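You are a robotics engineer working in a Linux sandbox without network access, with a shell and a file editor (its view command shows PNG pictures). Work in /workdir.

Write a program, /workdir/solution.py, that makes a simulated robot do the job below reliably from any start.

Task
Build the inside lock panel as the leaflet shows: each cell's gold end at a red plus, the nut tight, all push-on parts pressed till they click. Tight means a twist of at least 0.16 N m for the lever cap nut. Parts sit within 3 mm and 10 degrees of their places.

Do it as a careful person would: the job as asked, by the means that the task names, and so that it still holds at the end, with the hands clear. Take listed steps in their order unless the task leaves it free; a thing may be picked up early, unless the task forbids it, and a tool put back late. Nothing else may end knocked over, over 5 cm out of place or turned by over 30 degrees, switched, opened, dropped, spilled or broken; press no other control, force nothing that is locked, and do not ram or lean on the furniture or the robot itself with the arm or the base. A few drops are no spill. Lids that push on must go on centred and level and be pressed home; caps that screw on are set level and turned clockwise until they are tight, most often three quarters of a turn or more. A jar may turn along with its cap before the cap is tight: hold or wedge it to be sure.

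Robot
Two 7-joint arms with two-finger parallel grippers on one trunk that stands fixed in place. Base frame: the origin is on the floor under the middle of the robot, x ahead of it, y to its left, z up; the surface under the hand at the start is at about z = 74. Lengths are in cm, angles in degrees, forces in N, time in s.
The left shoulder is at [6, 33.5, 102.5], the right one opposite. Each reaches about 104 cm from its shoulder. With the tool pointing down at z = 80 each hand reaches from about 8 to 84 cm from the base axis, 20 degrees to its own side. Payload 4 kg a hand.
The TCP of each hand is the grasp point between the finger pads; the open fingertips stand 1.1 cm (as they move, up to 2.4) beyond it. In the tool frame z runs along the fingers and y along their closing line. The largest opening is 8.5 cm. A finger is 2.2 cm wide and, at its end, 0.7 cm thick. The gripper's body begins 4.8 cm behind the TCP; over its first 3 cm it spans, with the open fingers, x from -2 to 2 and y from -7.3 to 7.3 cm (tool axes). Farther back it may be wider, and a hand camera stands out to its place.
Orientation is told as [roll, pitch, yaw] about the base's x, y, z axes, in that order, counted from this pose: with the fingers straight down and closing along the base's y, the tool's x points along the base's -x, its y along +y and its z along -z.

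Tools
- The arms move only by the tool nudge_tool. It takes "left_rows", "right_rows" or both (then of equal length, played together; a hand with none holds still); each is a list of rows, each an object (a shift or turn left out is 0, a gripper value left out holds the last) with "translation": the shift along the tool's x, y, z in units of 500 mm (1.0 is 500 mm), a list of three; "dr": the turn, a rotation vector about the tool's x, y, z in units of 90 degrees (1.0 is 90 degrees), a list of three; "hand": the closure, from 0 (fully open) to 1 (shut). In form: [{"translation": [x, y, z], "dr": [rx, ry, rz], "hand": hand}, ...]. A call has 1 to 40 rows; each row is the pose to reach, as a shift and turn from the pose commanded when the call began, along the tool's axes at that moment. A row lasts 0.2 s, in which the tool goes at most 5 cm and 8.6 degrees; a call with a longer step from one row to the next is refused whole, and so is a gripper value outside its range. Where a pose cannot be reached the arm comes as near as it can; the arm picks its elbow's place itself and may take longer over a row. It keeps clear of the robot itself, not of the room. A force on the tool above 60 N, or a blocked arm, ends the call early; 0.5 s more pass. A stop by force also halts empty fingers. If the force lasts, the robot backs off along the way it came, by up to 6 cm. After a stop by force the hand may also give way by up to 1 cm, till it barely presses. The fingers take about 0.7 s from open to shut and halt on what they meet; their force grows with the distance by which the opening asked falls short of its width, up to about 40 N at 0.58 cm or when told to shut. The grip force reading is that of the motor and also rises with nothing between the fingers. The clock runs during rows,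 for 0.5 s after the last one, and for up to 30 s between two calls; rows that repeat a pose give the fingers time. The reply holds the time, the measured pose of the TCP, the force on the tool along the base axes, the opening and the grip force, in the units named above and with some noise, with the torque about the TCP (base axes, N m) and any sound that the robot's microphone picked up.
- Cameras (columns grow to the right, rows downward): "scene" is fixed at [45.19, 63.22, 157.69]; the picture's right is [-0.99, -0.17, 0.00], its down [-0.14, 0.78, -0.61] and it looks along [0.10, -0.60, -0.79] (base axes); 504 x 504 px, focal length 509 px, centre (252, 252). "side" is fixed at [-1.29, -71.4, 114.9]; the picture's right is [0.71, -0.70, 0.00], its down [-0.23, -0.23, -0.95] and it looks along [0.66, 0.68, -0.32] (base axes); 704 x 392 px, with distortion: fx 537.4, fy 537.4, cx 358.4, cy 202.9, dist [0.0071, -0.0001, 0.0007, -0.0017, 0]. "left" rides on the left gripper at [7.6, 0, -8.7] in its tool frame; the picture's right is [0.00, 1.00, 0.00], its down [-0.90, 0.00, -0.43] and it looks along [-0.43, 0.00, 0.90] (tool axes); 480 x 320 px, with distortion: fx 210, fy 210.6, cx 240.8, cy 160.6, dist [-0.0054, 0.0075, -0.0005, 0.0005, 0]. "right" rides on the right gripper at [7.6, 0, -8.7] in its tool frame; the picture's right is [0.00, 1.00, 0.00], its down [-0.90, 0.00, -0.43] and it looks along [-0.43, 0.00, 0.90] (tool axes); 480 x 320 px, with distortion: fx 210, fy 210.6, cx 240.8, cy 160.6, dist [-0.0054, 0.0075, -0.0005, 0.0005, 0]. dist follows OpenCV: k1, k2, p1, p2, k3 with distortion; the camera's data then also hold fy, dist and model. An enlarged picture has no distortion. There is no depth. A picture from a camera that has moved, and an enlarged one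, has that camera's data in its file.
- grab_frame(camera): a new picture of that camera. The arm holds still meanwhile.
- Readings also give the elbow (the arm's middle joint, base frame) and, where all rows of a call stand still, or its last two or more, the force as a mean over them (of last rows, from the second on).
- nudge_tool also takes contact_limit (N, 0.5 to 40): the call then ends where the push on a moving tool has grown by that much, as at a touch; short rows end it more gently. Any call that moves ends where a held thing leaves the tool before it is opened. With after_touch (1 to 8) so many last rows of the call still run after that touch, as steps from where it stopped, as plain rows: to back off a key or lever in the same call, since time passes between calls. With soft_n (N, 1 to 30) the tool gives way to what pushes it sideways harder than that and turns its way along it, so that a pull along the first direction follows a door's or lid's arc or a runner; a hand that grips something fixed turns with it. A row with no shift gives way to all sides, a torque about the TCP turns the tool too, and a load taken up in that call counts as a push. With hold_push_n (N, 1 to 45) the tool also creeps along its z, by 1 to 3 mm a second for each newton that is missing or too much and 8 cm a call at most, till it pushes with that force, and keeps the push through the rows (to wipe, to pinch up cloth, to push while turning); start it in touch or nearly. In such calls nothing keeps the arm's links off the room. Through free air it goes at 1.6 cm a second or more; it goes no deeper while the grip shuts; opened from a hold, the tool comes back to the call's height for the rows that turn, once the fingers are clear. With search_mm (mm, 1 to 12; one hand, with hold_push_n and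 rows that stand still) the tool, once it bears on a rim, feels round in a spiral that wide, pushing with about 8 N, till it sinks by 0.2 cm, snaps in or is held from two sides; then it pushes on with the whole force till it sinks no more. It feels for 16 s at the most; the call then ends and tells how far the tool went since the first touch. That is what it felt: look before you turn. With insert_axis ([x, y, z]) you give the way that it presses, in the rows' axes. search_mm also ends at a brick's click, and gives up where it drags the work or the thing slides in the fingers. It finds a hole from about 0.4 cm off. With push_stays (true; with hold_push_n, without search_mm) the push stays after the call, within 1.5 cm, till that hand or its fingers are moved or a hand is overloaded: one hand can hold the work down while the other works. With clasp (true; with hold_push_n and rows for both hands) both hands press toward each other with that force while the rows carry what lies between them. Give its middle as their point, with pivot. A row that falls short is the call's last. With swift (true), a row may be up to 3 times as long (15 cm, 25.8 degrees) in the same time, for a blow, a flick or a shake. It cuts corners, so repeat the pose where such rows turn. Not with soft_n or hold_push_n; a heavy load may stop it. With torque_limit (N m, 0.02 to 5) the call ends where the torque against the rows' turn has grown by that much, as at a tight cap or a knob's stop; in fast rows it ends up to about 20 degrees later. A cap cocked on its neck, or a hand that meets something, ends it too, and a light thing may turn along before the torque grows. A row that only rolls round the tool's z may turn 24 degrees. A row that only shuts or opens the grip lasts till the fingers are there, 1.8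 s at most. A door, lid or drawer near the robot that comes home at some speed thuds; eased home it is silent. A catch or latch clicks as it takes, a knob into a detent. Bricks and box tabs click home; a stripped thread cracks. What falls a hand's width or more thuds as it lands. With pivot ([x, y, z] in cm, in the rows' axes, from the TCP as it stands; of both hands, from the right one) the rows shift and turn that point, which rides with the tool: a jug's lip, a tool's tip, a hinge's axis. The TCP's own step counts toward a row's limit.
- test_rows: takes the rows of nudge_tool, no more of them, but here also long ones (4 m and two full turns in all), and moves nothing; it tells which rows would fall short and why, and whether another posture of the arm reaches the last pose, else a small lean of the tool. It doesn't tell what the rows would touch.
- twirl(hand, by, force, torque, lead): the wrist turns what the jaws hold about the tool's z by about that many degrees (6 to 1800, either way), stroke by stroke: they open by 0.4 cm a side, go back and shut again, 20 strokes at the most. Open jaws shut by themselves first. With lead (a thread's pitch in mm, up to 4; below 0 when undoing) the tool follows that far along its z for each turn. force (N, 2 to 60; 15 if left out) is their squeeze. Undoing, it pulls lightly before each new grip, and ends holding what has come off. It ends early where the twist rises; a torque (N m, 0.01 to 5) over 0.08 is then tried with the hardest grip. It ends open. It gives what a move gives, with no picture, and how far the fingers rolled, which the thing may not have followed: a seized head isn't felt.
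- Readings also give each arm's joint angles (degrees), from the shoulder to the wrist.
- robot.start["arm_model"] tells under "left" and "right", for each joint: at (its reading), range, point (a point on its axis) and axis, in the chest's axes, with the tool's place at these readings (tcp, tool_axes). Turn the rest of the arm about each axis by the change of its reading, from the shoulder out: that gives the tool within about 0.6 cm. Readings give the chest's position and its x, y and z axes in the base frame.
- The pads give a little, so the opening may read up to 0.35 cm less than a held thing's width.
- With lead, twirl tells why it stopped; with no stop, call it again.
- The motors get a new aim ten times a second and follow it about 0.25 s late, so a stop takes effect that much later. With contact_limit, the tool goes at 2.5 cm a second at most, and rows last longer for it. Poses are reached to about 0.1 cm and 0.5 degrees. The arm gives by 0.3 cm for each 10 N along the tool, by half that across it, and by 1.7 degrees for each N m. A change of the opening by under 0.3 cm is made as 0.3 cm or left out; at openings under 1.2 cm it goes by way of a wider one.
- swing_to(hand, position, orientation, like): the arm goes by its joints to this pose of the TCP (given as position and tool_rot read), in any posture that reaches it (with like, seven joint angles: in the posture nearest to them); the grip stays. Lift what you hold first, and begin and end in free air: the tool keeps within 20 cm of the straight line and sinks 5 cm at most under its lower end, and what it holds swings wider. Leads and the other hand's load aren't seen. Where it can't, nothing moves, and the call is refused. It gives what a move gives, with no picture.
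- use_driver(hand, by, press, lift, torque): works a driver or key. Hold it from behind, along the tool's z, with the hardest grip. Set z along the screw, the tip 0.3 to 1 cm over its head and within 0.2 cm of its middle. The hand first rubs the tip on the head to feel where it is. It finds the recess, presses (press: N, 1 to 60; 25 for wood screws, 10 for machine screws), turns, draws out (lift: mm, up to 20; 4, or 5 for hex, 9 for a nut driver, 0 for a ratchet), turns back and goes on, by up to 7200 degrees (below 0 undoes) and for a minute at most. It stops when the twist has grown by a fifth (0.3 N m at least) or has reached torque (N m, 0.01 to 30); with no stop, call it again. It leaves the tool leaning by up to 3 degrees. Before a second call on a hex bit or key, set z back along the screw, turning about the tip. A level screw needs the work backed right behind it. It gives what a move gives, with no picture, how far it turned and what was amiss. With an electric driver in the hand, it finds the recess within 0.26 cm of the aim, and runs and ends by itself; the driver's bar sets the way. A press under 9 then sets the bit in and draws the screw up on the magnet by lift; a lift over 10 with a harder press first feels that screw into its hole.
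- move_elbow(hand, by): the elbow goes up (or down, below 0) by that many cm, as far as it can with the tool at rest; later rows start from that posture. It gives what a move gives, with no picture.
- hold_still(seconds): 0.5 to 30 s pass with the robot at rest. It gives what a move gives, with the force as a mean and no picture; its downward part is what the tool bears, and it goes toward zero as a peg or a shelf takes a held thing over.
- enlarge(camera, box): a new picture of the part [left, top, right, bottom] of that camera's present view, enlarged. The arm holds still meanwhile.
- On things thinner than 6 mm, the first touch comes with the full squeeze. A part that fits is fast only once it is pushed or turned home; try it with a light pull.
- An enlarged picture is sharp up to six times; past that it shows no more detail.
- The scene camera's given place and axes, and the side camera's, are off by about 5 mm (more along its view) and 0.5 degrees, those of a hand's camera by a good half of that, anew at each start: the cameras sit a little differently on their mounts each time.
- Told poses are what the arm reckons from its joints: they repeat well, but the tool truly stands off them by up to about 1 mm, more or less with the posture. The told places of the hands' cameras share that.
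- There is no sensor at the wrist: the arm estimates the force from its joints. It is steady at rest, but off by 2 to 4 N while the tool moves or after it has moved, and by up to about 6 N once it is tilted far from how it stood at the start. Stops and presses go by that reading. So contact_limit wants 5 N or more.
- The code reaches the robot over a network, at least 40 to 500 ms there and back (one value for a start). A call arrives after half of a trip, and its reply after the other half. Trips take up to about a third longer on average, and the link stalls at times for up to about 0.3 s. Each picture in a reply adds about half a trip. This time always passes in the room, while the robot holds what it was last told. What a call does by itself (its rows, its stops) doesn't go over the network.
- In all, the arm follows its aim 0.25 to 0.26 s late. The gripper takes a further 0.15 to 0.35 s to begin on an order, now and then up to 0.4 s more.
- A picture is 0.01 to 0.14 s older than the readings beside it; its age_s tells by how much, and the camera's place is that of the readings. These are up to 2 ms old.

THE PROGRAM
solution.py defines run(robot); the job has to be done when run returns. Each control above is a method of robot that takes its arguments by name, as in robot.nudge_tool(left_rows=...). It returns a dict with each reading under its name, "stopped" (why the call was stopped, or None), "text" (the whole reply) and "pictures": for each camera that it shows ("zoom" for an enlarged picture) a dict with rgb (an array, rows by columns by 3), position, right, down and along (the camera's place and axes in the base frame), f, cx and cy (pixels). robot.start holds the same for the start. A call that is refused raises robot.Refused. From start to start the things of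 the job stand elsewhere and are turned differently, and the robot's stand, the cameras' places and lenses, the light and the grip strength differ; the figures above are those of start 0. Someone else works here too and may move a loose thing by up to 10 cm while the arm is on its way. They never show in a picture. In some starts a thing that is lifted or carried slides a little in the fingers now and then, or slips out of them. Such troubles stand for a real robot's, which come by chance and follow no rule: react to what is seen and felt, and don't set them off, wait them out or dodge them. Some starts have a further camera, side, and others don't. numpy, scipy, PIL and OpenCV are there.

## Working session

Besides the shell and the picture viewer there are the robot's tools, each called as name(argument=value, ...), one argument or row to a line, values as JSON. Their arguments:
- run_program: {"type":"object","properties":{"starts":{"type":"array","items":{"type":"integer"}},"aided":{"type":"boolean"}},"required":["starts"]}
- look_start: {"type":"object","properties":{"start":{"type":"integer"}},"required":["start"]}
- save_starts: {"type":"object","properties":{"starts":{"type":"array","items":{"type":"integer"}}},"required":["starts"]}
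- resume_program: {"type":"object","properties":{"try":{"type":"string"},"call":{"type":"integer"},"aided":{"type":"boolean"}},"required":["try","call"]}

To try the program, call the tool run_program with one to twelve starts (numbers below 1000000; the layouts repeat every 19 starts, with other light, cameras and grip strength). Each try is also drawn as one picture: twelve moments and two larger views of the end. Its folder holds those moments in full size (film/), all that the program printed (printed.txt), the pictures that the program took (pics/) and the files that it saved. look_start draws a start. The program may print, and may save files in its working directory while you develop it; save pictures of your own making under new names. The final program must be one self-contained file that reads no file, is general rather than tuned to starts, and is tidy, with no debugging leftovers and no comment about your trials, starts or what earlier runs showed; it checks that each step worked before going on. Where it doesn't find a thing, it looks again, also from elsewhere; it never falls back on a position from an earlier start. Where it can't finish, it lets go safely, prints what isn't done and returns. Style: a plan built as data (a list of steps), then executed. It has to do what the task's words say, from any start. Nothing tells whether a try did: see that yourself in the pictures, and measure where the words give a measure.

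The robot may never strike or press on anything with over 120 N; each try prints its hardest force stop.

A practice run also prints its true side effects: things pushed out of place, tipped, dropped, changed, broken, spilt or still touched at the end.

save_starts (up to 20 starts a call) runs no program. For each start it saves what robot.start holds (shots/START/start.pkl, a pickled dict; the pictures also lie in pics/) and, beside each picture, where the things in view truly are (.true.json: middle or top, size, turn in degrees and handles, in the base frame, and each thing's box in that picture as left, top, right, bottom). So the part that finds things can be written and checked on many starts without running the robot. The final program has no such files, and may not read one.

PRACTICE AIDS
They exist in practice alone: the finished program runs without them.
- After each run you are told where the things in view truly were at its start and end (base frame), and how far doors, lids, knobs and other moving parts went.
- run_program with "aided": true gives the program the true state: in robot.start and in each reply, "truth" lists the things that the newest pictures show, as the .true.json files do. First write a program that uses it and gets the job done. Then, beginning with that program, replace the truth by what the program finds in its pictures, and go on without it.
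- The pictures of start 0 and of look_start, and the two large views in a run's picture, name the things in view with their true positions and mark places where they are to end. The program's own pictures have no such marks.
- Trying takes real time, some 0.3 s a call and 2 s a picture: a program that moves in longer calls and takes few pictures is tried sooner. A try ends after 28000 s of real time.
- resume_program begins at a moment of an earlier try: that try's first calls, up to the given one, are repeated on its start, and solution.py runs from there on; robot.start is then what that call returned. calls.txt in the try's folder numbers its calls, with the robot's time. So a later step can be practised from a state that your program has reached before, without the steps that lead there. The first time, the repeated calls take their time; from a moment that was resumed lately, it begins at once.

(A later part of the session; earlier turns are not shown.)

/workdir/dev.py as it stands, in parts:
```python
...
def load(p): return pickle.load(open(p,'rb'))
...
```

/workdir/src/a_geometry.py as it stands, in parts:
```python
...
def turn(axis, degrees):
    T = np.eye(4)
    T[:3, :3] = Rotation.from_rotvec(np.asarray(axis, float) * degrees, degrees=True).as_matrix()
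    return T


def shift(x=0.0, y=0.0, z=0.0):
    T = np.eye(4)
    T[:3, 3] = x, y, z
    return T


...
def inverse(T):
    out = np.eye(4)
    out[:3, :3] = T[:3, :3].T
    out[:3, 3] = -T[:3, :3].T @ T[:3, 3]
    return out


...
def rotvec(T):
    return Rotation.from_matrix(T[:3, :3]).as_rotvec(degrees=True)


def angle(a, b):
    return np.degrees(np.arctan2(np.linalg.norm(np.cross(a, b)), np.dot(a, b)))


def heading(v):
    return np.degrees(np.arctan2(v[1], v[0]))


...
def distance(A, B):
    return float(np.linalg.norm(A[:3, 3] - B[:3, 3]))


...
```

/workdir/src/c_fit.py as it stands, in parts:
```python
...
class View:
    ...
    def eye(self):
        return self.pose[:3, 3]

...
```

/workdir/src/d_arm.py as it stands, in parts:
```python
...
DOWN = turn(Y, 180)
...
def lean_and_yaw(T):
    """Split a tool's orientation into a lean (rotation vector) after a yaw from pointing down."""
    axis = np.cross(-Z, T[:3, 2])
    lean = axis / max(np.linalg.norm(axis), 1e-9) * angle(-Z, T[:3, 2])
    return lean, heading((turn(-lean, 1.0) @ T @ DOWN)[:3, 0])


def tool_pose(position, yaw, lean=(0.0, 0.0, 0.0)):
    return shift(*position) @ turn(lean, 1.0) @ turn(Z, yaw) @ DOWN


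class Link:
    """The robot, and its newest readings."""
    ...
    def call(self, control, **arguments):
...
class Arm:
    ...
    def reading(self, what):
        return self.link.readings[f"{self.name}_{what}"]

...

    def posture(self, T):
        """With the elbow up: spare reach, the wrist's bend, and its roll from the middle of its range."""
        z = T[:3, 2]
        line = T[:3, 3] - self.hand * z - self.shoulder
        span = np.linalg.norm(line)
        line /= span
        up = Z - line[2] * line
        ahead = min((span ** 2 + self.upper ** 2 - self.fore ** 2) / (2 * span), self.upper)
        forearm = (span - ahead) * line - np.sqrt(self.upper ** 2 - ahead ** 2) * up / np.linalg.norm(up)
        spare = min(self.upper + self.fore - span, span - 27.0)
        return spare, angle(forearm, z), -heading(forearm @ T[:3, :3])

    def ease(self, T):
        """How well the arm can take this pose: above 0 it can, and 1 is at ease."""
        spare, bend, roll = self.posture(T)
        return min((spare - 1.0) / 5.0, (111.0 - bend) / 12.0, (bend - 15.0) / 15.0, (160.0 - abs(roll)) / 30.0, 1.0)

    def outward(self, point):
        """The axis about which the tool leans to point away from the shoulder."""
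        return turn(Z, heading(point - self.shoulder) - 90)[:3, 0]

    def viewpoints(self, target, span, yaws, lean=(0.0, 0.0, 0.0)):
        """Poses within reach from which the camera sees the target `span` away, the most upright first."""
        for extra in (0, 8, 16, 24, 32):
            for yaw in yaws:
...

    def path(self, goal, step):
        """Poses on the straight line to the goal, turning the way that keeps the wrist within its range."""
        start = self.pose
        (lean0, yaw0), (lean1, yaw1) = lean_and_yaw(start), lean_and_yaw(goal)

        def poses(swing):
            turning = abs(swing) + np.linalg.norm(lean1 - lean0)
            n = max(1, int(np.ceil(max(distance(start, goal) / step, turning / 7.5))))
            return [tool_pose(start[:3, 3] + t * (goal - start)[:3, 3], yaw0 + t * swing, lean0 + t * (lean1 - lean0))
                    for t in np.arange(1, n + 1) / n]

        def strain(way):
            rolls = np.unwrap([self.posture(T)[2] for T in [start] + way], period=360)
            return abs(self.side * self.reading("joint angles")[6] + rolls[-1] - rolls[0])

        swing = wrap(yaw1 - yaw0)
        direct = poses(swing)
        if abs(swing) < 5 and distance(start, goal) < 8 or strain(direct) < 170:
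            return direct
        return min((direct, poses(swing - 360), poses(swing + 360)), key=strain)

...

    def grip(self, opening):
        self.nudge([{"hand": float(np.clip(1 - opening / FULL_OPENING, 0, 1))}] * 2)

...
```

run_program(
  starts=[0,1,2,3,4,6,8,9,11,14,16,18],
  aided=true,
)

```text
start 0: the program ran to its end; ended at 146 s after 102 calls; force stops 0; side effects: none; picture: runs/007_start0/film.png
truly, at the start (base frame, cm): large trim ring middle [56.0, -0.9, 74.4], turned 81.0 degrees; medium trim ring middle [49.5, 18.9, 74.4], turned 29.0 degrees; small trim ring middle [74.5, 3.6, 74.4], turned -90.0 degrees; paddle lever middle [72.3, 30.4, 75.2], turned 141.0 degrees; battery cell middle [53.7, -15.4, 74.7], turned -114.0 degrees; battery cell middle [45.1, -24.8, 74.7], turned 12.0 degrees; battery cell middle [45.8, -33.1, 74.7], turned -165.0 degrees; battery cell middle [61.5, -31.8, 74.7], turned 9.0 degrees; lever cap nut middle [52.3, 11.9, 74.7], turned 144.0 degrees; turn piece middle [58.3, 24.2, 75.0], turned -163.0 degrees; privacy button middle [61.2, 37.1, 74.8], turned 13.0 degrees; lamp lens middle [60.5, -23.4, 74.6], turned 117.0 degrees; radio module middle [77.2, -15.5, 74.5], turned 127.0 degrees; cell bay cover middle [68.0, -33.7, 74.6], turned 93.0 degrees; cell rest middle [52.5, -32.0, 74.5], turned -90.0 degrees; inside panel shell middle [64.0, 0.0, 78.1], turned -90.0 degrees
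truly, at the end (base frame, cm): large trim ring middle [56.0, -0.9, 74.4], turned 81.0 degrees; medium trim ring middle [49.5, 18.9, 74.4], turned 29.0 degrees; small trim ring middle [74.5, 3.6, 74.4], turned -90.0 degrees; paddle lever middle [72.3, 30.4, 75.2], turned 141.0 degrees; battery cell middle [53.7, -15.4, 74.7], turned -114.0 degrees; battery cell middle [45.1, -24.8, 74.7], turned 12.0 degrees; battery cell middle [45.8, -33.1, 74.7], turned -165.0 degrees; battery cell middle [61.5, -31.8, 74.7], turned 9.0 degrees; lever cap nut middle [52.3, 11.9, 74.7], turned 144.0 degrees; turn piece middle [58.3, 24.2, 75.0], turned -163.0 degrees; privacy button middle [61.2, 37.1, 74.8], turned 13.0 degrees; lamp lens middle [60.5, -23.4, 74.6], turned 117.0 degrees; radio module middle [77.2, -15.5, 74.5], turned 127.0 degrees; cell bay cover middle [68.0, -33.7, 74.6], turned 93.0 degrees; cell rest middle [52.5, -32.0, 74.5], turned -90.0 degrees

start 1: the program ran to its end; ended at 140 s after 99 calls; force stops 0; side effects: none; picture: runs/007_start1/film.png
truly, at the start (base frame, cm): large trim ring middle [48.0, 29.3, 74.4], turned -72.0 degrees; medium trim ring middle [50.0, 39.0, 74.4], turned 8.0 degrees; small trim ring middle [68.7, -5.2, 74.4], turned -87.0 degrees; paddle lever middle [63.6, 20.1, 75.2], turned 87.0 degrees; battery cell middle [41.4, -17.8, 74.7], turned 154.0 degrees; battery cell middle [59.0, -33.1, 74.7], turned 11.0 degrees; battery cell middle [41.0, -40.8, 75.1], turned 87.0 degrees; battery cell middle [54.1, -42.5, 74.7], turned 39.0 degrees; lever cap nut middle [81.7, 26.4, 74.7], turned -125.0 degrees; turn piece middle [43.6, 13.9, 75.0], turned -121.0 degrees; privacy button middle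 [49.4, -18.6, 74.8], turned -46.0 degrees; lamp lens middle [68.9, -14.4, 74.6], turned 104.0 degrees; radio module middle [71.5, 2.5, 74.5], turned -69.0 degrees; cell bay cover middle [70.0, -27.5, 74.6], turned -118.0 degrees; inside panel shell middle [59.0, -5.0, 78.1], turned -90.0 degrees; cell rest middle [46.1, -37.4, 74.5], turned -91.0 degrees
truly, at the end (base frame, cm): large trim ring middle [48.0, 29.3, 74.4], turned -72.0 degrees; medium trim ring middle [50.0, 39.0, 74.4], turned 8.0 degrees; small trim ring middle [68.7, -5.2, 74.4], turned -87.0 degrees; paddle lever middle [63.6, 20.1, 75.2], turned 87.0 degrees; battery cell middle [41.4, -17.8, 74.7], turned 154.0 degrees; battery cell middle [59.0, -33.1, 74.7], turned 11.0 degrees; battery cell middle [41.0, -40.8, 75.1], turned 87.0 degrees; battery cell middle [54.1, -42.5, 74.7], turned 39.0 degrees; lever cap nut middle [81.7, 26.4, 74.7], turned -125.0 degrees; turn piece middle [43.6, 13.9, 75.0], turned -121.0 degrees; privacy button middle [49.4, -18.6, 74.8], turned -46.0 degrees; lamp lens middle [68.9, -14.4, 74.6], turned 104.0 degrees; radio module middle [71.5, 2.5, 74.5], turned -69.0 degrees; cell bay cover middle [70.0, -27.5, 74.6], turned -118.0 degrees; cell rest middle [46.1, -37.4, 74.5], turned -91.0 degrees

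start 2: the program ran to its end; ended at 155 s after 99 calls; force stops 0; side effects: none; picture: runs/007_start2/film.png
truly, at the start (base frame, cm): large trim ring middle [50.5, 31.2, 74.4], turned -106.0 degrees; medium trim ring middle [64.8, 17.6, 74.4], turned -98.0 degrees; small trim ring middle [58.4, 26.8, 74.4], turned 14.0 degrees; paddle lever middle [45.5, 19.1, 75.2], turned 0.0 degrees; battery cell middle [41.5, -23.0, 74.7], turned -154.0 degrees; battery cell middle [41.1, -30.8, 74.7], turned 164.0 degrees; battery cell middle [45.6, -48.8, 75.3], turned 90.0 degrees; battery cell middle [40.5, -55.4, 74.7], turned 53.0 degrees; lever cap nut middle [72.4, 6.1, 74.7], turned -136.0 degrees; turn piece middle [48.6, -24.1, 75.0], turned 19.0 degrees; privacy button middle [70.7, -12.2, 74.8], turned -51.0 degrees; lamp lens middle [46.5, -5.8, 74.6], turned 43.0 degrees; radio module middle [45.6, 6.4, 74.5], turned -128.0 degrees; cell bay cover middle [54.0, -59.0, 74.6], turned -160.0 degrees; inside panel shell middle [59.0, -10.0, 78.1], turned -90.0 degrees; cell rest middle [47.5, -42.0, 74.5], turned -90.0 degrees
truly, at the end (base frame, cm): large trim ring middle [50.5, 31.2, 74.4], turned -106.0 degrees; medium trim ring middle [64.8, 17.6, 74.4], turned -98.0 degrees; small trim ring middle [58.4, 26.8, 74.4], turned 14.0 degrees; paddle lever middle [45.5, 19.1, 75.2], turned 0.0 degrees; battery cell middle [41.5, -23.0, 74.7], turned -154.0 degrees; battery cell middle [41.1, -30.8, 74.7], turned 164.0 degrees; battery cell middle [45.6, -48.8, 75.3], turned 90.0 degrees; battery cell middle [40.5, -55.4, 74.7], turned 53.0 degrees; lever cap nut middle [72.4, 6.1, 74.7], turned -136.0 degrees; turn piece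 middle [48.6, -24.1, 75.0], turned 19.0 degrees; privacy button middle [70.7, -12.2, 74.8], turned -51.0 degrees; lamp lens middle [46.5, -5.8, 74.6], turned 43.0 degrees; radio module middle [45.6, 6.4, 74.5], turned -128.0 degrees; cell bay cover middle [54.0, -59.0, 74.6], turned -160.0 degrees; cell rest middle [47.5, -42.0, 74.5], turned -90.0 degrees

start 3: the program ran to its end; ended at 150 s after 100 calls; force stops 0; side effects: none; picture: runs/007_start3/film.png
truly, at the start (base frame, cm): large trim ring middle [63.9, 35.4, 74.4], turned 91.0 degrees; medium trim ring middle [44.9, 23.8, 74.4], turned -135.0 degrees; small trim ring middle [52.4, 37.8, 74.4], turned 113.0 degrees; paddle lever middle [74.3, 42.0, 75.2], turned 65.0 degrees; battery cell middle [47.6, -7.7, 74.7], turned -32.0 degrees; battery cell middle [41.5, -14.7, 74.7], turned 119.0 degrees; battery cell middle [58.0, -33.5, 74.7], turned -80.0 degrees; battery cell middle [41.0, -31.0, 74.7], turned 27.0 degrees; lever cap nut middle [59.0, 28.1, 74.7], turned 147.0 degrees; turn piece middle [54.6, 45.7, 75.0], turned 37.0 degrees; privacy button middle [44.5, 0.6, 74.8], turned -158.0 degrees; lamp lens middle [46.9, 32.1, 74.6], turned -34.0 degrees; radio module middle [76.8, -20.3, 74.5], turned -7.0 degrees; cell bay cover middle [61.4, -24.3, 74.6], turned -90.0 degrees; cell rest middle [47.5, -27.0, 74.5], turned -90.0 degrees; inside panel shell middle [59.0, 5.0, 78.1], turned -90.0 degrees
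truly, at the end (base frame, cm): large trim ring middle [63.9, 35.4, 74.4], turned 91.0 degrees; medium trim ring middle [44.9, 23.8, 74.4], turned -135.0 degrees; small trim ring middle [52.4, 37.8, 74.4], turned 113.0 degrees; paddle lever middle [74.3, 42.0, 75.2], turned 65.0 degrees; battery cell middle [47.6, -7.7, 74.7], turned -32.0 degrees; battery cell middle [41.5, -14.7, 74.7], turned 119.0 degrees; battery cell middle [58.0, -33.5, 74.7], turned -80.0 degrees; battery cell middle [41.0, -31.0, 74.7], turned 27.0 degrees; lever cap nut middle [59.0, 28.1, 74.7], turned 147.0 degrees; turn piece middle [54.6, 45.7, 75.0], turned 37.0 degrees; privacy button middle [44.5, 0.6, 74.8], turned -158.0 degrees; lamp lens middle [46.9, 32.1, 74.6], turned -34.0 degrees; radio module middle [76.8, -20.3, 74.5], turned -7.0 degrees; cell bay cover middle [61.4, -24.3, 74.6], turned -90.0 degrees; cell rest middle [47.5, -27.0, 74.5], turned -90.0 degrees

start 4: the program ran to its end; ended at 127 s after 99 calls; force stops 0; side effects: none; picture: runs/007_start4/film.png
truly, at the start (base frame, cm): large trim ring middle [45.0, 35.0, 74.4], turned 54.0 degrees; medium trim ring middle [40.4, 16.1, 74.4], turned -17.0 degrees; small trim ring middle [37.8, 2.6, 74.4], turned -58.0 degrees; paddle lever middle [59.2, 28.3, 75.2], turned 1.0 degrees; battery cell middle [41.7, -17.4, 74.7], turned -55.0 degrees; battery cell middle [48.3, -31.7, 75.0], turned -87.0 degrees; battery cell middle [33.8, -40.2, 74.7], turned -178.0 degrees; battery cell middle [46.5, -44.3, 75.3], turned -107.0 degrees; lever cap nut middle [55.6, 18.2, 74.7], turned 68.0 degrees; turn piece middle [63.3, -0.4, 75.0], turned -14.0 degrees; privacy button middle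 [40.4, 9.7, 74.8], turned 78.0 degrees; lamp lens middle [44.6, -0.9, 74.6], turned 56.0 degrees; radio module middle [65.3, -28.1, 74.5], turned 118.0 degrees; cell bay cover middle [70.7, -40.6, 74.6], turned 121.0 degrees; inside panel shell middle [54.0, -5.0, 78.1], turned -90.0 degrees; cell rest middle [45.0, -40.9, 74.5], turned -78.0 degrees
truly, at the end (base frame, cm): large trim ring middle [45.0, 35.0, 74.4], turned 54.0 degrees; medium trim ring middle [40.4, 16.1, 74.4], turned -17.0 degrees; small trim ring middle [37.8, 2.6, 74.4], turned -58.0 degrees; paddle lever middle [59.2, 28.3, 75.2], turned 1.0 degrees; battery cell middle [41.7, -17.4, 74.7], turned -55.0 degrees; battery cell middle [48.3, -31.7, 75.0], turned -87.0 degrees; battery cell middle [33.8, -40.2, 74.7], turned -178.0 degrees; battery cell middle [46.5, -44.3, 75.3], turned -107.0 degrees; lever cap nut middle [55.6, 18.2, 74.7], turned 68.0 degrees; turn piece middle [63.3, -0.4, 75.0], turned -14.0 degrees; privacy button middle [40.4, 9.7, 74.8], turned 78.0 degrees; lamp lens middle [44.6, -0.9, 74.6], turned 56.0 degrees; radio module middle [65.3, -28.1, 74.5], turned 118.0 degrees; cell bay cover middle [70.7, -40.6, 74.6], turned 121.0 degrees; cell rest middle [45.0, -40.9, 74.5], turned -78.0 degrees

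start 6: the program ran to its end; ended at 131 s after 100 calls; force stops 0; side effects: none; picture: runs/007_start6/film.png
truly, at the start (base frame, cm): large trim ring middle [54.3, 25.6, 74.4], turned 142.0 degrees; medium trim ring middle [59.1, 44.7, 74.4], turned -145.0 degrees; small trim ring middle [47.1, 13.7, 74.4], turned 154.0 degrees; paddle lever middle [71.2, 36.1, 75.2], turned -138.0 degrees; battery cell middle [52.8, -8.8, 74.7], turned 66.0 degrees; battery cell middle [52.5, -29.7, 75.3], turned -90.0 degrees; battery cell middle [52.9, -37.3, 75.3], turned 178.0 degrees; battery cell middle [60.8, -44.9, 74.7], turned -179.0 degrees; lever cap nut middle [49.5, 8.2, 74.7], turned -151.0 degrees; turn piece middle [80.9, 7.7, 75.0], turned -88.0 degrees; privacy button middle [55.8, -3.2, 74.8], turned 38.0 degrees; lamp lens middle [54.8, -17.9, 74.6], turned 168.0 degrees; radio module middle [49.4, -17.7, 74.5], turned 8.0 degrees; cell bay cover middle [74.8, -32.1, 74.6], turned -147.0 degrees; cell rest middle [52.5, -32.0, 74.5], turned -90.0 degrees; inside panel shell middle [64.0, 0.0, 78.1], turned -90.0 degrees
truly, at the end (base frame, cm): large trim ring middle [54.3, 25.6, 74.4], turned 142.0 degrees; medium trim ring middle [59.1, 44.7, 74.4], turned -145.0 degrees; small trim ring middle [47.1, 13.7, 74.4], turned 154.0 degrees; paddle lever middle [71.2, 36.1, 75.2], turned -138.0 degrees; battery cell middle [52.8, -8.8, 74.7], turned 66.0 degrees; battery cell middle [52.5, -29.7, 75.3], turned -90.0 degrees; battery cell middle [52.9, -37.3, 75.3], turned 178.0 degrees; battery cell middle [60.8, -44.9, 74.7], turned -179.0 degrees; lever cap nut middle [49.5, 8.2, 74.7], turned -151.0 degrees; turn piece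 middle [80.9, 7.7, 75.0], turned -88.0 degrees; privacy button middle [55.8, -3.2, 74.8], turned 38.0 degrees; lamp lens middle [54.8, -17.9, 74.6], turned 168.0 degrees; radio module middle [49.4, -17.7, 74.5], turned 8.0 degrees; cell bay cover middle [74.8, -32.1, 74.6], turned -147.0 degrees; cell rest middle [52.5, -32.0, 74.5], turned -90.0 degrees

start 8: the program ran to its end; ended at 156 s after 100 calls; force stops 0; side effects: none; picture: runs/007_start8/film.png
truly, at the start (base frame, cm): large trim ring middle [49.0, 45.9, 74.4], turned 173.0 degrees; medium trim ring middle [39.0, 33.6, 74.4], turned 172.0 degrees; small trim ring middle [33.3, 9.9, 74.4], turned 62.0 degrees; paddle lever middle [65.7, 39.0, 75.2], turned 175.0 degrees; battery cell middle [57.2, -18.1, 74.7], turned 158.0 degrees; battery cell middle [41.2, -22.1, 75.0], turned -52.0 degrees; battery cell middle [48.1, -21.3, 74.7], turned 23.0 degrees; battery cell middle [39.3, -40.5, 74.7], turned -62.0 degrees; lever cap nut middle [58.2, 25.3, 74.7], turned 106.0 degrees; turn piece middle [36.1, 4.1, 75.0], turned -104.0 degrees; privacy button middle [41.9, 20.6, 74.8], turned 34.0 degrees; lamp lens middle [34.0, 31.2, 74.6], turned 118.0 degrees; radio module middle [35.6, 16.4, 74.5], turned -10.0 degrees; cell bay cover middle [57.7, -30.1, 74.6], turned -80.0 degrees; inside panel shell middle [49.0, 5.0, 78.1], turned -90.0 degrees; cell rest middle [35.8, -24.2, 74.5], turned -89.0 degrees
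truly, at the end (base frame, cm): large trim ring middle [49.0, 45.9, 74.4], turned 173.0 degrees; medium trim ring middle [39.0, 33.6, 74.4], turned 172.0 degrees; small trim ring middle [33.3, 9.9, 74.4], turned 62.0 degrees; paddle lever middle [65.7, 39.0, 75.2], turned 175.0 degrees; battery cell middle [57.2, -18.1, 74.7], turned 158.0 degrees; battery cell middle [41.2, -22.1, 75.0], turned -52.0 degrees; battery cell middle [48.1, -21.3, 74.7], turned 23.0 degrees; battery cell middle [39.3, -40.5, 74.7], turned -62.0 degrees; lever cap nut middle [58.2, 25.3, 74.7], turned 106.0 degrees; turn piece middle [36.1, 4.1, 75.0], turned -104.0 degrees; privacy button middle [41.9, 20.6, 74.8], turned 34.0 degrees; lamp lens middle [34.0, 31.2, 74.6], turned 118.0 degrees; radio module middle [35.6, 16.4, 74.5], turned -10.0 degrees; cell bay cover middle [57.7, -30.1, 74.6], turned -80.0 degrees; cell rest middle [35.8, -24.2, 74.5], turned -89.0 degrees

start 9: the program ran to its end; ended at 154 s after 99 calls; force stops 0; side effects: none; picture: runs/007_start9/film.png
truly, at the start (base frame, cm): large trim ring middle [47.6, 42.9, 74.4], turned 55.0 degrees; medium trim ring middle [27.3, 38.2, 74.4], turned -87.0 degrees; small trim ring middle [55.3, 39.3, 74.4], turned -18.0 degrees; paddle lever middle [56.2, 28.3, 75.2], turned 15.0 degrees; battery cell middle [33.8, -9.4, 74.7], turned 96.0 degrees; battery cell middle [25.3, -15.8, 74.7], turned 160.0 degrees; battery cell middle [42.1, -14.9, 74.7], turned -126.0 degrees; battery cell middle [28.5, -35.5, 74.7], turned 23.0 degrees; lever cap nut middle [43.4, 34.0, 74.7], turned 24.0 degrees; turn piece middle [32.1, -7.3, 75.0], turned 42.0 degrees; privacy button middle [27.4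, 15.1, 74.8], turned -162.0 degrees; lamp lens middle [52.3, -0.7, 74.6], turned -126.0 degrees; radio module middle [26.6, 4.4, 74.5], turned -108.0 degrees; cell bay cover middle [55.8, -23.7, 74.6], turned -78.0 degrees; inside panel shell middle [44.0, 10.0, 78.1], turned -90.0 degrees; cell rest middle [32.5, -22.0, 74.5], turned -90.0 degrees
truly, at the end (base frame, cm): large trim ring middle [47.6, 42.9, 74.4], turned 55.0 degrees; medium trim ring middle [27.3, 38.2, 74.4], turned -87.0 degrees; small trim ring middle [55.3, 39.3, 74.4], turned -18.0 degrees; paddle lever middle [56.2, 28.3, 75.2], turned 15.0 degrees; battery cell middle [33.8, -9.4, 74.7], turned 96.0 degrees; battery cell middle [25.3, -15.8, 74.7], turned 160.0 degrees; battery cell middle [42.1, -14.9, 74.7], turned -126.0 degrees; battery cell middle [28.5, -35.5, 74.7], turned 23.0 degrees; lever cap nut middle [43.4, 34.0, 74.7], turned 24.0 degrees; turn piece middle [32.1, -7.3, 75.0], turned 42.0 degrees; privacy button middle [27.4, 15.1, 74.8], turned -162.0 degrees; lamp lens middle [52.3, -0.7, 74.6], turned -126.0 degrees; radio module middle [26.6, 4.4, 74.5], turned -108.0 degrees; cell bay cover middle [55.8, -23.7, 74.6], turned -78.0 degrees; cell rest middle [32.5, -22.0, 74.5], turned -90.0 degrees

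start 11: the program ran to its end; ended at 155 s after 99 calls; force stops 0; side effects: none; picture: runs/007_start11/film.png
truly, at the start (base frame, cm): large trim ring middle [51.1, 38.4, 74.4], turned 72.0 degrees; medium trim ring middle [42.4, 27.8, 74.4], turned 16.0 degrees; small trim ring middle [52.6, 14.3, 74.4], turned -45.0 degrees; paddle lever middle [68.0, 20.3, 75.2], turned 18.0 degrees; battery cell middle [44.8, -27.7, 74.7], turned -172.0 degrees; battery cell middle [40.3, -35.9, 74.7], turned 71.0 degrees; battery cell middle [40.1, -45.2, 74.7], turned -63.0 degrees; battery cell middle [46.5, -56.5, 74.7], turned -90.0 degrees; lever cap nut middle [70.4, 11.0, 74.7], turned -1.0 degrees; turn piece middle [48.8, -14.1, 75.0], turned -128.0 degrees; privacy button middle [44.6, 18.1, 74.8], turned 90.0 degrees; lamp lens middle [42.3, -15.5, 74.6], turned -11.0 degrees; radio module middle [47.2, -21.2, 74.5], turned -133.0 degrees; cell bay cover middle [69.7, -27.0, 74.6], turned -97.0 degrees; cell rest middle [47.5, -42.0, 74.5], turned -90.0 degrees; inside panel shell middle [59.0, -10.0, 78.1], turned -90.0 degrees
truly, at the end (base frame, cm): large trim ring middle [51.1, 38.4, 74.4], turned 72.0 degrees; medium trim ring middle [42.4, 27.8, 74.4], turned 16.0 degrees; small trim ring middle [52.6, 14.3, 74.4], turned -45.0 degrees; paddle lever middle [68.0, 20.3, 75.2], turned 18.0 degrees; battery cell middle [44.8, -27.7, 74.7], turned -172.0 degrees; battery cell middle [40.3, -35.9, 74.7], turned 71.0 degrees; battery cell middle [40.1, -45.2, 74.7], turned -63.0 degrees; battery cell middle [46.5, -56.5, 74.7], turned -90.0 degrees; lever cap nut middle [70.4, 11.0, 74.7], turned -1.0 degrees; turn piece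 middle [48.8, -14.1, 75.0], turned -128.0 degrees; privacy button middle [44.6, 18.1, 74.8], turned 90.0 degrees; lamp lens middle [42.3, -15.5, 74.6], turned -11.0 degrees; radio module middle [47.2, -21.2, 74.5], turned -133.0 degrees; cell bay cover middle [69.7, -27.0, 74.6], turned -97.0 degrees; cell rest middle [47.5, -42.0, 74.5], turned -90.0 degrees

start 14: the program crashed; ended at 44 s after 29 calls; force stops 0; side effects: none; picture: runs/007_start14/film.png
truly, at the start (base frame, cm): large trim ring middle [41.1, -6.3, 74.4], turned 119.0 degrees; medium trim ring middle [47.5, 31.5, 74.4], turned -116.0 degrees; small trim ring middle [54.1, 15.3, 74.4], turned 75.0 degrees; paddle lever middle [63.2, 9.2, 75.2], turned -166.0 degrees; battery cell middle [41.5, -19.6, 74.7], turned 30.0 degrees; battery cell middle [37.7, -32.9, 75.3], turned -81.0 degrees; battery cell middle [39.9, -42.1, 75.3], turned -90.0 degrees; battery cell middle [50.9, -55.1, 74.7], turned -129.0 degrees; lever cap nut middle [53.7, 21.2, 74.7], turned 81.0 degrees; turn piece middle [41.1, 6.2, 75.0], turned -112.0 degrees; privacy button middle [66.8, -12.8, 74.8], turned -97.0 degrees; lamp lens middle [64.4, -4.8, 74.6], turned 86.0 degrees; radio module middle [66.5, -21.1, 74.5], turned 78.0 degrees; cell bay cover middle [52.4, -43.5, 74.6], turned 167.0 degrees; inside panel shell middle [54.0, -10.0, 78.1], turned -90.0 degrees; cell rest middle [39.9, -39.8, 74.5], turned -90.0 degrees
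truly, at the end (base frame, cm): large trim ring middle [41.1, -6.3, 74.4], turned 119.0 degrees; medium trim ring middle [47.5, 31.5, 74.4], turned -116.0 degrees; small trim ring middle [54.1, 15.3, 74.4], turned 75.0 degrees; paddle lever middle [63.2, 9.2, 75.2], turned -166.0 degrees; battery cell middle [41.5, -19.6, 74.7], turned 30.0 degrees; battery cell middle [37.7, -32.9, 75.3], turned -81.0 degrees; battery cell middle [39.9, -42.1, 75.3], turned -90.0 degrees; battery cell middle [50.9, -55.1, 74.7], turned -129.0 degrees; lever cap nut middle [53.7, 21.2, 74.7], turned 81.0 degrees; turn piece middle [41.1, 6.2, 75.0], turned -112.0 degrees; privacy button middle [66.8, -12.8, 74.8], turned -97.0 degrees; lamp lens middle [64.4, -4.8, 74.6], turned 86.0 degrees; radio module middle [66.5, -21.1, 74.5], turned 78.0 degrees; cell bay cover middle [52.4, -43.5, 74.6], turned 167.0 degrees; inside panel shell middle [54.0, -10.0, 78.1], turned -90.0 degrees; panel leaflet middle [84.9, -4.9, 87.3], turned -76.0 degrees
right [ 54.    0.  108.6] err 8.06 10.1 90 81 [175.2, -48.4, 95.0, 61.9, 50.2, 104.5, 49.7] 
right [50.8  0.4 91.9] err 9.85 19.0 62 49 [175.2, -62.5, 94.0, 85.7, 71.2, 97.1, 11.0] 
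right [50.6 -1.  91.9] err 7.96 18.7 62 42 [175.4, -64.2, 91.7, 85.2, 72.3, 98.8, 2.9] 
Traceback (most recent call last):
  File "solution.py", line 460, in run
    if go(a,next(a.viewpoints(t,24,[a.side*(yaw+k) for k in(0,-15,15)],lean),None)):
       ~~^^^^^^^^^^^^^^^^^^^^^^^^^^^^^^^^^^^^^^^^^^^^^^^^^^^^^^^^^^^^^^^^^^^^^^^^^^
  File "solution.py", line 441, in go
    s=arm.move(T); e=distance(arm.pose,T)
  File "solution.py", line 409, in move
    stopped = self.nudge(self.rows(batch + batch[-1:] * (not poses)), **options)["stopped"]
              ~~~~~~~~~~^^^^^^^^^^^^^^^^^^^^^^^^^^^^^^^^^^^^^^^^^^^^^^^^^^^^^^^^
  File "solution.py", line 402, in nudge
    return self.link.call("nudge_tool", **{f"{self.name}_rows": rows}, **options)
           ~~~~~~~~~~~~~~^^^^^^^^^^^^^^^^^^^^^^^^^^^^^^^^^^^^^^^^^^^^^^^^^^^^^^^^
  File "solution.py", line 315, in call
    raise Trouble(f"{control} was refused: {refusal}") from None
<run_path>.Trouble: nudge_tool was refused: row 1 steps farther than a row can; nothing moved

start 16: the program ran to its end; ended at 142 s after 101 calls; force stops 0; side effects: none; picture: runs/007_start16/film.png
truly, at the start (base frame, cm): large trim ring middle [51.2, 24.6, 74.4], turned -141.0 degrees; medium trim ring middle [45.6, 41.2, 74.4], turned 62.0 degrees; small trim ring middle [39.3, 2.0, 74.4], turned -17.0 degrees; paddle lever middle [61.2, 33.2, 75.2], turned 146.0 degrees; battery cell middle [38.0, -20.1, 74.7], turned 150.0 degrees; battery cell middle [53.8, -35.9, 74.7], turned 23.0 degrees; battery cell middle [36.9, -40.6, 74.7], turned -153.0 degrees; battery cell middle [49.1, -48.4, 75.0], turned -102.0 degrees; lever cap nut middle [64.1, -10.5, 74.7], turned -7.0 degrees; turn piece middle [44.7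, 28.7, 75.0], turned 177.0 degrees; privacy button middle [65.7, -18.3, 74.8], turned 30.0 degrees; lamp lens middle [67.6, 11.4, 74.6], turned 44.0 degrees; radio module middle [42.8, 21.3, 74.5], turned 13.0 degrees; cell bay cover middle [64.7, -34.3, 74.6], turned 76.0 degrees; inside panel shell middle [54.0, -5.0, 78.1], turned -90.0 degrees
truly, at the end (base frame, cm): large trim ring middle [51.2, 24.6, 74.4], turned -141.0 degrees; medium trim ring middle [45.6, 41.2, 74.4], turned 62.0 degrees; small trim ring middle [39.3, 2.0, 74.4], turned -17.0 degrees; paddle lever middle [61.2, 33.2, 75.2], turned 146.0 degrees; battery cell middle [38.0, -20.1, 74.7], turned 150.0 degrees; battery cell middle [53.8, -35.9, 74.7], turned 23.0 degrees; battery cell middle [36.9, -40.6, 74.7], turned -153.0 degrees; battery cell middle [49.1, -48.4, 75.0], turned -102.0 degrees; lever cap nut middle [64.1, -10.5, 74.7], turned -7.0 degrees; turn piece middle [44.7, 28.7, 75.0], turned 177.0 degrees; privacy button middle [65.7, -18.3, 74.8], turned 30.0 degrees; lamp lens middle [67.6, 11.4, 74.6], turned 44.0 degrees; radio module middle [42.8, 21.3, 74.5], turned 13.0 degrees; cell bay cover middle [64.7, -34.3, 74.6], turned 76.0 degrees; cell rest middle [44.8, -38.5, 74.5], turned -97.0 degrees

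start 18: the program ran to its end; ended at 130 s after 95 calls; force stops 0; side effects: none; picture: runs/007_start18/film.png
truly, at the start (base frame, cm): large trim ring middle [41.2, 32.0, 74.4], turned -65.0 degrees; medium trim ring middle [29.6, 38.3, 74.4], turned -155.0 degrees; small trim ring middle [46.2, 38.5, 74.4], turned -82.0 degrees; paddle lever middle [56.4, 8.8, 75.2], turned 142.0 degrees; battery cell middle [35.0, -22.1, 74.7], turned 128.0 degrees; battery cell middle [37.1, -33.8, 75.3], turned -85.0 degrees; battery cell middle [27.6, -32.0, 74.7], turned -2.0 degrees; battery cell middle [27.1, -40.1, 74.7], turned 51.0 degrees; lever cap nut middle [33.6, 23.0, 74.7], turned -115.0 degrees; turn piece middle [32.3, 3.7, 75.0], turned 168.0 degrees; privacy button middle [61.8, 18.7, 74.8], turned 151.0 degrees; lamp lens middle [27.6, -7.3, 74.6], turned -27.0 degrees; radio module middle [28.6, -20.4, 74.5], turned 149.0 degrees; cell bay cover middle [53.6, -39.4, 74.6], turned 45.0 degrees; inside panel shell middle [44.0, 0.0, 78.1], turned -90.0 degrees; cell rest middle [37.3, -36.1, 74.5], turned -85.0 degrees
truly, at the end (base frame, cm): large trim ring middle [41.2, 32.0, 74.4], turned -65.0 degrees; medium trim ring middle [29.6, 38.3, 74.4], turned -155.0 degrees; small trim ring middle [46.2, 38.5, 74.4], turned -82.0 degrees; paddle lever middle [56.4, 8.8, 75.2], turned 142.0 degrees; battery cell middle [35.0, -22.1, 74.7], turned 128.0 degrees; battery cell middle [37.1, -33.8, 75.3], turned -85.0 degrees; battery cell middle [27.6, -32.0, 74.7], turned -2.0 degrees; battery cell middle [27.1, -40.1, 74.7], turned 51.0 degrees; lever cap nut middle [33.6, 23.0, 74.7], turned -115.0 degrees; turn piece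 middle [32.3, 3.7, 75.0], turned 168.0 degrees; privacy button middle [61.8, 18.7, 74.8], turned 151.0 degrees; lamp lens middle [27.6, -7.3, 74.6], turned -27.0 degrees; radio module middle [28.6, -20.4, 74.5], turned 149.0 degrees; cell bay cover middle [53.6, -39.4, 74.6], turned 45.0 degrees; cell rest middle [37.3, -36.1, 74.5], turned -85.0 degrees
```

```bash
cd /workdir; python3 - <<'E'
from dev import *
np.set_printoptions(precision=1,suppress=True,linewidth=200)
d=load('shots/14/start.pkl')
for n in ('left','right'):
    m=d['arm_model'][n]
    print(n,{k:(np.round(v,2).tolist()) for k,v in m.items()})
for s in range(19):
    d=load(f'shots/{s}/start.pkl'); print(s,d['left_joint angles'],d['right_joint angles'],d['chest position'])
d=load('runs/007_start9/data.pkl')
for n,T,P,(sp,b,r),j,s in d['log'][:22]: print(n,T[:3,3],round(lean_and_yaw(T)[1]),round(b),round(r),j)
E
head -c 1500 runs/007_start14/calls.txt
```

```text
1 1.0 s nudge_tool
2 2.0 s nudge_tool
3 6.0 s nudge_tool
4 9.2 s nudge_tool
5 9.3 s enlarge
6 13.7 s nudge_tool
7 13.8 s enlarge
8 15.9 s nudge_tool
9 16.0 s enlarge
10 18.0 s nudge_tool
11 18.1 s enlarge
12 20.9 s nudge_tool
13 20.9 s enlarge
14 23.5 s nudge_tool
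15 23.6 s enlarge
16 25.4 s nudge_tool
17 25.5 s enlarge
18 28.5 s nudge_tool
19 28.6 s enlarge
20 30.5 s nudge_tool
21 30.6 s enlarge
22 31.6 s nudge_tool
23 31.7 s enlarge
24 35.8 s nudge_tool
25 35.8 s enlarge
26 39.7 s nudge_tool
27 39.8 s enlarge
28 44.2 s nudge_toolTraceback (most recent call last):
  File "<stdin>", line 6, in <module>
    return _wrapfunc(a, 'round', decimals=decimals, out=out)
    return _wrapit(obj, method, *args, **kwds)
    result = getattr(arr, method)(*args, **kwds)
numpy._core._exceptions._UFuncOutputCastingError: Cannot cast ufunc 'multiply' output from dtype('float64') to dtype('bool') with casting rule 'same_kind'
```

```bash
cd /workdir; python3 - <<'E'
from dev import *
np.set_printoptions(precision=1,suppress=True,linewidth=200)
d=load('shots/14/start.pkl')
for n in ('right',):
    print(n,d['arm_model'][n])
for s in range(19):
    d=load(f'shots/{s}/start.pkl'); print(s,np.round(d['left_joint angles']).astype(int),np.round(d['right_joint angles']).astype(int),d['chest position'])
d=load('runs/007_start9/data.pkl')
for n,T,P,(sp,b,r),j,s in d['log'][:20]: print(n,T[:3,3],round(lean_and_yaw(T)[1]),round(b),round(r),np.round(j).astype(int))
E
```

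```text
right {'at': [120.69, -39.18, 77.44, 93.25, 38.31, 95.27, 137.43], 'range': [[-175.0, 175.0], [-126.0, 126.0], [-175.0, 175.0], [2.0, 145.0], [-175.0, 175.0], [-117.0, 117.0], [-175.0, 175.0]], 'point': [[6.0, -33.0, -12.84], [6.46, -32.73, 0.0], [13.79, -43.83, 16.31], [20.21, -54.91, 33.01], [35.14, -40.54, 35.35], [42.9, -33.4, 36.33], [42.92, -33.39, 19.59]], 'axis': [[0.0, 0.0, 1.0], [-0.86, -0.5104, 0.0], [-0.3224, 0.5432, -0.7752], [-0.5732, 0.5397, 0.6166], [-0.7339, -0.6729, -0.0932], [-0.6758, 0.7371, -0.0008], [-0.0015, -0.0003, 1.0]], 'slides': [False, False, False, False, False, False, False], 'tcp': [42.94, -33.38, 5.38], 'tool_axes': [[-1.0, 0.001, -0.0015], [0.001, 1.0, 0.0003], [0.0015, 0.0003, -1.0]]}
0 [  4  17 -30  80   9  85 146] [  3  19 -35  79  11  86 143] [-0.01, 0.01, 102.48]
1 [-31  45 -70  79  42  84 143] [  4  33 -35  74  19  78 142] [0.02, -0.02, 102.48]
2 [-12  30 -48  81  23  79 144] [-27  30 -63  85  27  82 144] [-0.03, -0.01, 102.49]
3 [-24  20 -43  91  14  75 160] [  6  33 -34  70  18  82 142] [0.0, 0.0, 102.49]
4 [-13  24 -36  90  15  70 154] [-13  30 -50  78  23  82 143] [-0.0, 0.01, 102.48]
5 [  21   36   54   73  -29   85 -150] [ 42  18  -3  84   1  78 135] [-0.01, 0.0, 102.47]
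6 [-22  32 -47  83  24  75 154] [-21  30 -55  87  25  76 144] [-0.01, -0.0, 102.47]
7 [  46   20   72   85  -19   88 -155] [ 15  22 -26  74  10  86 140] [0.01, 0.0, 102.49]
8 [  20   30   58   87  -25   77 -140] [ 45  20  -1  76   0  84 134] [0.01, -0.01, 102.47]
9 [  22   20   38   83  -12   82 -164] [ 42  20  -2  89   1  71 135] [-0.01, -0.0, 102.47]
10 [  4  21 -35  82  12  80 141] [-23  27 -54  86  22  78 148] [0.0, -0.0, 102.47]
11 [ -4  16 -37  86  10  81 147] [-39  34 -80  86  34  88 140] [-0.01, 0.0, 102.48]
12 [-26  36 -58  82  31  79 147] [-23  32 -62  83  29  82 140] [-0.01, 0.01, 102.48]
13 [ -5  21 -45  85  15  80 139] [-50  37 -90  91  36  89 139] [-0.01, 0.0, 102.47]
14 [  4  30 -28  77  14  76 148] [121 -39  77  93  38  95 137] [0.01, 0.01, 102.48]
15 [-11  22 -31  91  12  70 158] [-14  32 -50  85  25  74 142] [-0.01, -0.0, 102.47]
16 [  28   25   52   92  -21   73 -152] [ 32  23  -2  71   1  86 145] [0.01, -0.01, 102.48]
17 [  34   23   72   85  -22   88 -143] [ 18  22 -19  79   7  81 143] [0.02, -0.01, 102.47]
18 [-27  34 -69  82  31  85 139] [-15  31 -55  77  25  84 142] [0.01, -0.0, 102.47]
left [ 49.9  36.  106.3] 0 80 -177 [  22   20   38   83  -12   82 -164]
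right [ 37.5  -2.3 104. ] 0 76 -135 [ 42  19  -3  85   1  76 135]
left [ 32.  52. 104.] 110 72 105 [-18   3  20 105  -1  72 108]
right [ 54.    0.  108.6] -90 99 -55 [ 40  40  17  41 -11 100  61]
right [ 33.  -41.  102.7] -90 70 -106 [ 16  -3  32 113   2  70 105]
right [ 33.  -21.  102.7] -90 70 -65 [ 32   0   8 110   0  70  66]
right [ 33.   -1.  102.7] -90 73 -40 [51 16  2 91 -1 73 41]
right [ 55.   -1.  102.7] -90 88 -56 [35 40  5 52 -4 88 59]
right [ 55.  -21.  102.7] -90 79 -76 [18 28  7 73 -4 79 79]
right [ 55.  -41.  102.7] -90 78 -99 [ -4  26   9  76  -4  78 103]
right [44.  -2.4 91.9] -90 60 -51 [41 31  3 89 -2 60 53]
right [39.3 18.9 91.6] -90 81 -17 [72 52 10 54 14 80 22]
right [40.6 19.  91.9] -180 77 57 [ 64  50  20  55 -16  78 -48]
right [44.5 -3.3 91.7] -180 66 14 [ 32  35  13  88 -30  69  -8]
right [44.   4.4 91.9] 90 65 135 [  68   41   42   80  -28   70 -113]
right [38.7 25.5 89.9] 105 93 146 [  80   66   45   32  -19   92 -133]
right [38.7 25.5 92. ] 105 96 145 [  79   66   45   28  -18   95 -133]
right [ 30.2 -32.5  89.6] 60 41 121 [  63    8   71  135  -12   43 -104]
right [ 57.5 -20.7  89.5] 60 60 135 [  42   45   52   83  -36   69 -106]
right [ 25.3 -12.4  89.6] 90 42 138 [  94   13   56  130  -16   44 -117]
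```

```bash
cd /workdir; python3 - <<'E'
s=open('src/d_arm.py').read()
a=s.index('    def posture(self, T):'); b=s.index('    def outward(self')
s=s[:a]+'''    def posture(self, T):
        """The spare reach at this pose, and the joint angles that take it with the elbow up."""
        z = T[:3, 2]
        line = T[:3, 3] - self.hand * z - self.shoulder
        span = np.linalg.norm(line)
        line /= span
        up = Z - line[2] * line
        ahead = min((span ** 2 + self.upper ** 2 - self.fore ** 2) / (2 * span), self.upper)
        upper = ahead * line + np.sqrt(self.upper ** 2 - ahead ** 2) * up / np.linalg.norm(up)
        fore = (span * line - upper) / self.fore
        hinge = np.array([-line[1], line[0], 0.0]) / np.hypot(line[0], line[1])
        lift = heading((upper[2], np.cross(Z, upper) @ hinge))
        swivel = heading((z @ np.cross(hinge, fore), z @ hinge))
        joints = (-self.side * heading(line), lift, 0.0, angle(upper, fore),
                  self.side * swivel, angle(fore, z), -self.side * heading(fore @ T[:3, :3]))
        return min(self.upper + self.fore - span, span - 27.0), joints

    def ease(self, T):
        """How well the arm can take this pose: above 0 it can, and 1 is at ease."""
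        spare, (*_, swivel, bend, roll) = self.posture(T)
        return min((spare - 1.0) / 5.0, (111.0 - bend) / 12.0, (bend - 15.0) / 15.0,
                   (160.0 - max(abs(swivel), abs(roll))) / 30.0, 1.0)

'''+s[b:]
open('src/d_arm.py','w').write(s)
E
python3 - <<'E'
from dev import *
np.set_printoptions(precision=1,suppress=True,linewidth=200)
d=load('shots/9/start.pkl')
class Rb: start=d
link=Link(Rb)
def fk(m,q):
    T=np.eye(4)
    for p,a,j0,j in zip(m['point'],m['axis'],m['at'],q): T=T@shift(*p)@turn(a,j-j0)@shift(*-np.array(p))
    E=shift(*m['tcp']); E[:3,:3]=np.array(m['tool_axes']).T
    return shift(*d['chest position'])@T@E
for n in('left','right'):
    a=Arm(link,n)
    for T in (tool_pose((50,0,80),170,(20,10,0)),tool_pose((40,a.side*20,90),100,(-25,0,0))):
        sp,q=a.posture(T); F=fk(d['arm_model'][n],q); E=inverse(T)@F
        print(n,np.array(q),E[:3,3],rotvec(E))
E
```

```text
left [ 41.9  62.7   0.   52.    8.   86.3 -33.9] [-0.2  0.6 -0.2] [ 0.  0. -0.]
left [  0.7  19.1   0.  121.2 -36.3  45.5 106.5] [0.5 0.3 0.2] [ 0. -0. -0.]
right [ 25.1  48.2   0.   85.8 -29.5  50.5 -15.1] [-0.5 -0.4  0.2] [ 0.  0. -0.]
right [  38.2   28.2    0.   105.    21.6   64.6 -130.6] [-0.5  0.4 -0.2] [ 0. -0. -0.]
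```

```bash
cd /workdir; python3 - <<'E'
s=open('src/d_arm.py').read()
a=s.index('    def path(self, goal, step):'); b=s.index('    def grip(self')
s=s[:a]+'''    def line(self, goal, step):
        """Poses on the straight way to the goal."""
        start = self.pose
        swing = rotvec(inverse(start) @ goal)
        n = max(1, int(np.ceil(max(distance(start, goal) / step, np.linalg.norm(swing) / 7.0))))
        return [shift(*t * (goal - start)[:3, 3]) @ start @ turn(swing, t) for t in np.arange(1, n + 1) / n]

    def rows(self, poses):
        steps = [inverse(self.pose) @ T for T in poses]
        return [{"translation": (S[:3, 3] / 50).tolist(), "dr": (rotvec(S) / 90).tolist()} for S in steps]

    def nudge(self, rows, **options):
        return self.link.call("nudge_tool", **{f"{self.name}_rows": rows}, **options)

    def move(self, goal, step=3.5, **options):
        """Go straight to the goal; tells why the move was stopped, or None."""
        poses = self.line(goal, max(step, distance(self.pose, goal) / 38))
        return self.nudge(self.rows(poses + poses[-1:]), **options)["stopped"]

    def swing(self, goal):
        orientation = Rotation.from_matrix((goal @ DOWN)[:3, :3]).as_euler("xyz", degrees=True)
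        return self.link.call("swing_to", hand=self.name, position=goal[:3, 3].tolist(),
                              orientation=orientation.tolist(), like=list(map(float, self.posture(goal)[1])))["stopped"]

'''+s[b:]
open('src/d_arm.py','w').write(s)
E
cat > exp.py <<'E'
import time
def run(robot):
    np.set_printoptions(precision=2,suppress=True,linewidth=200)
    link=Link(robot); L,R=Arm(link,'left'),Arm(link,'right')
    def sw(a,T):
        t0=link.readings['time_s']
        try: s=a.swing(T)
        except Trouble as e: print('  ',e); return
        E=inverse(T)@a.pose
        print(a.name[0],T[:3,3].round(),'dt',round(link.readings['time_s']-t0,1),'err',round(distance(T,a.pose),2),round(np.linalg.norm(rotvec(E)),1),np.round(np.array(a.reading('joint angles'))-a.posture(T)[1]).astype(int),s or '')
    sw(L,tool_pose((32,52,106),110)); print(link.readings['text'][:900])
    sw(R,tool_pose((32,-52,106),-110))
    for T in [tool_pose((54,0,90),180),tool_pose((30,-40,90),100),tool_pose((54,-10,90),0),tool_pose((70,-30,90),60),tool_pose((54,10,90),-20),tool_pose((54,-10,90),180,(45,0,0)),tool_pose((27,-20,90),-90),tool_pose((28,4,90),180),tool_pose((77,0,90),-90,(0,-12,0)),tool_pose((75,0,91),-80,(0,-12,0))]: sw(R,T)
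    sw(R,tool_pose((32,-52,106),-110)); sw(L,tool_pose((54,-20,90),180)); sw(L,tool_pose((45,45,90),-90))
E
cat src/a_geometry.py src/c_fit.py src/d_arm.py exp.py > solution.py
```

```text
(no output)
```

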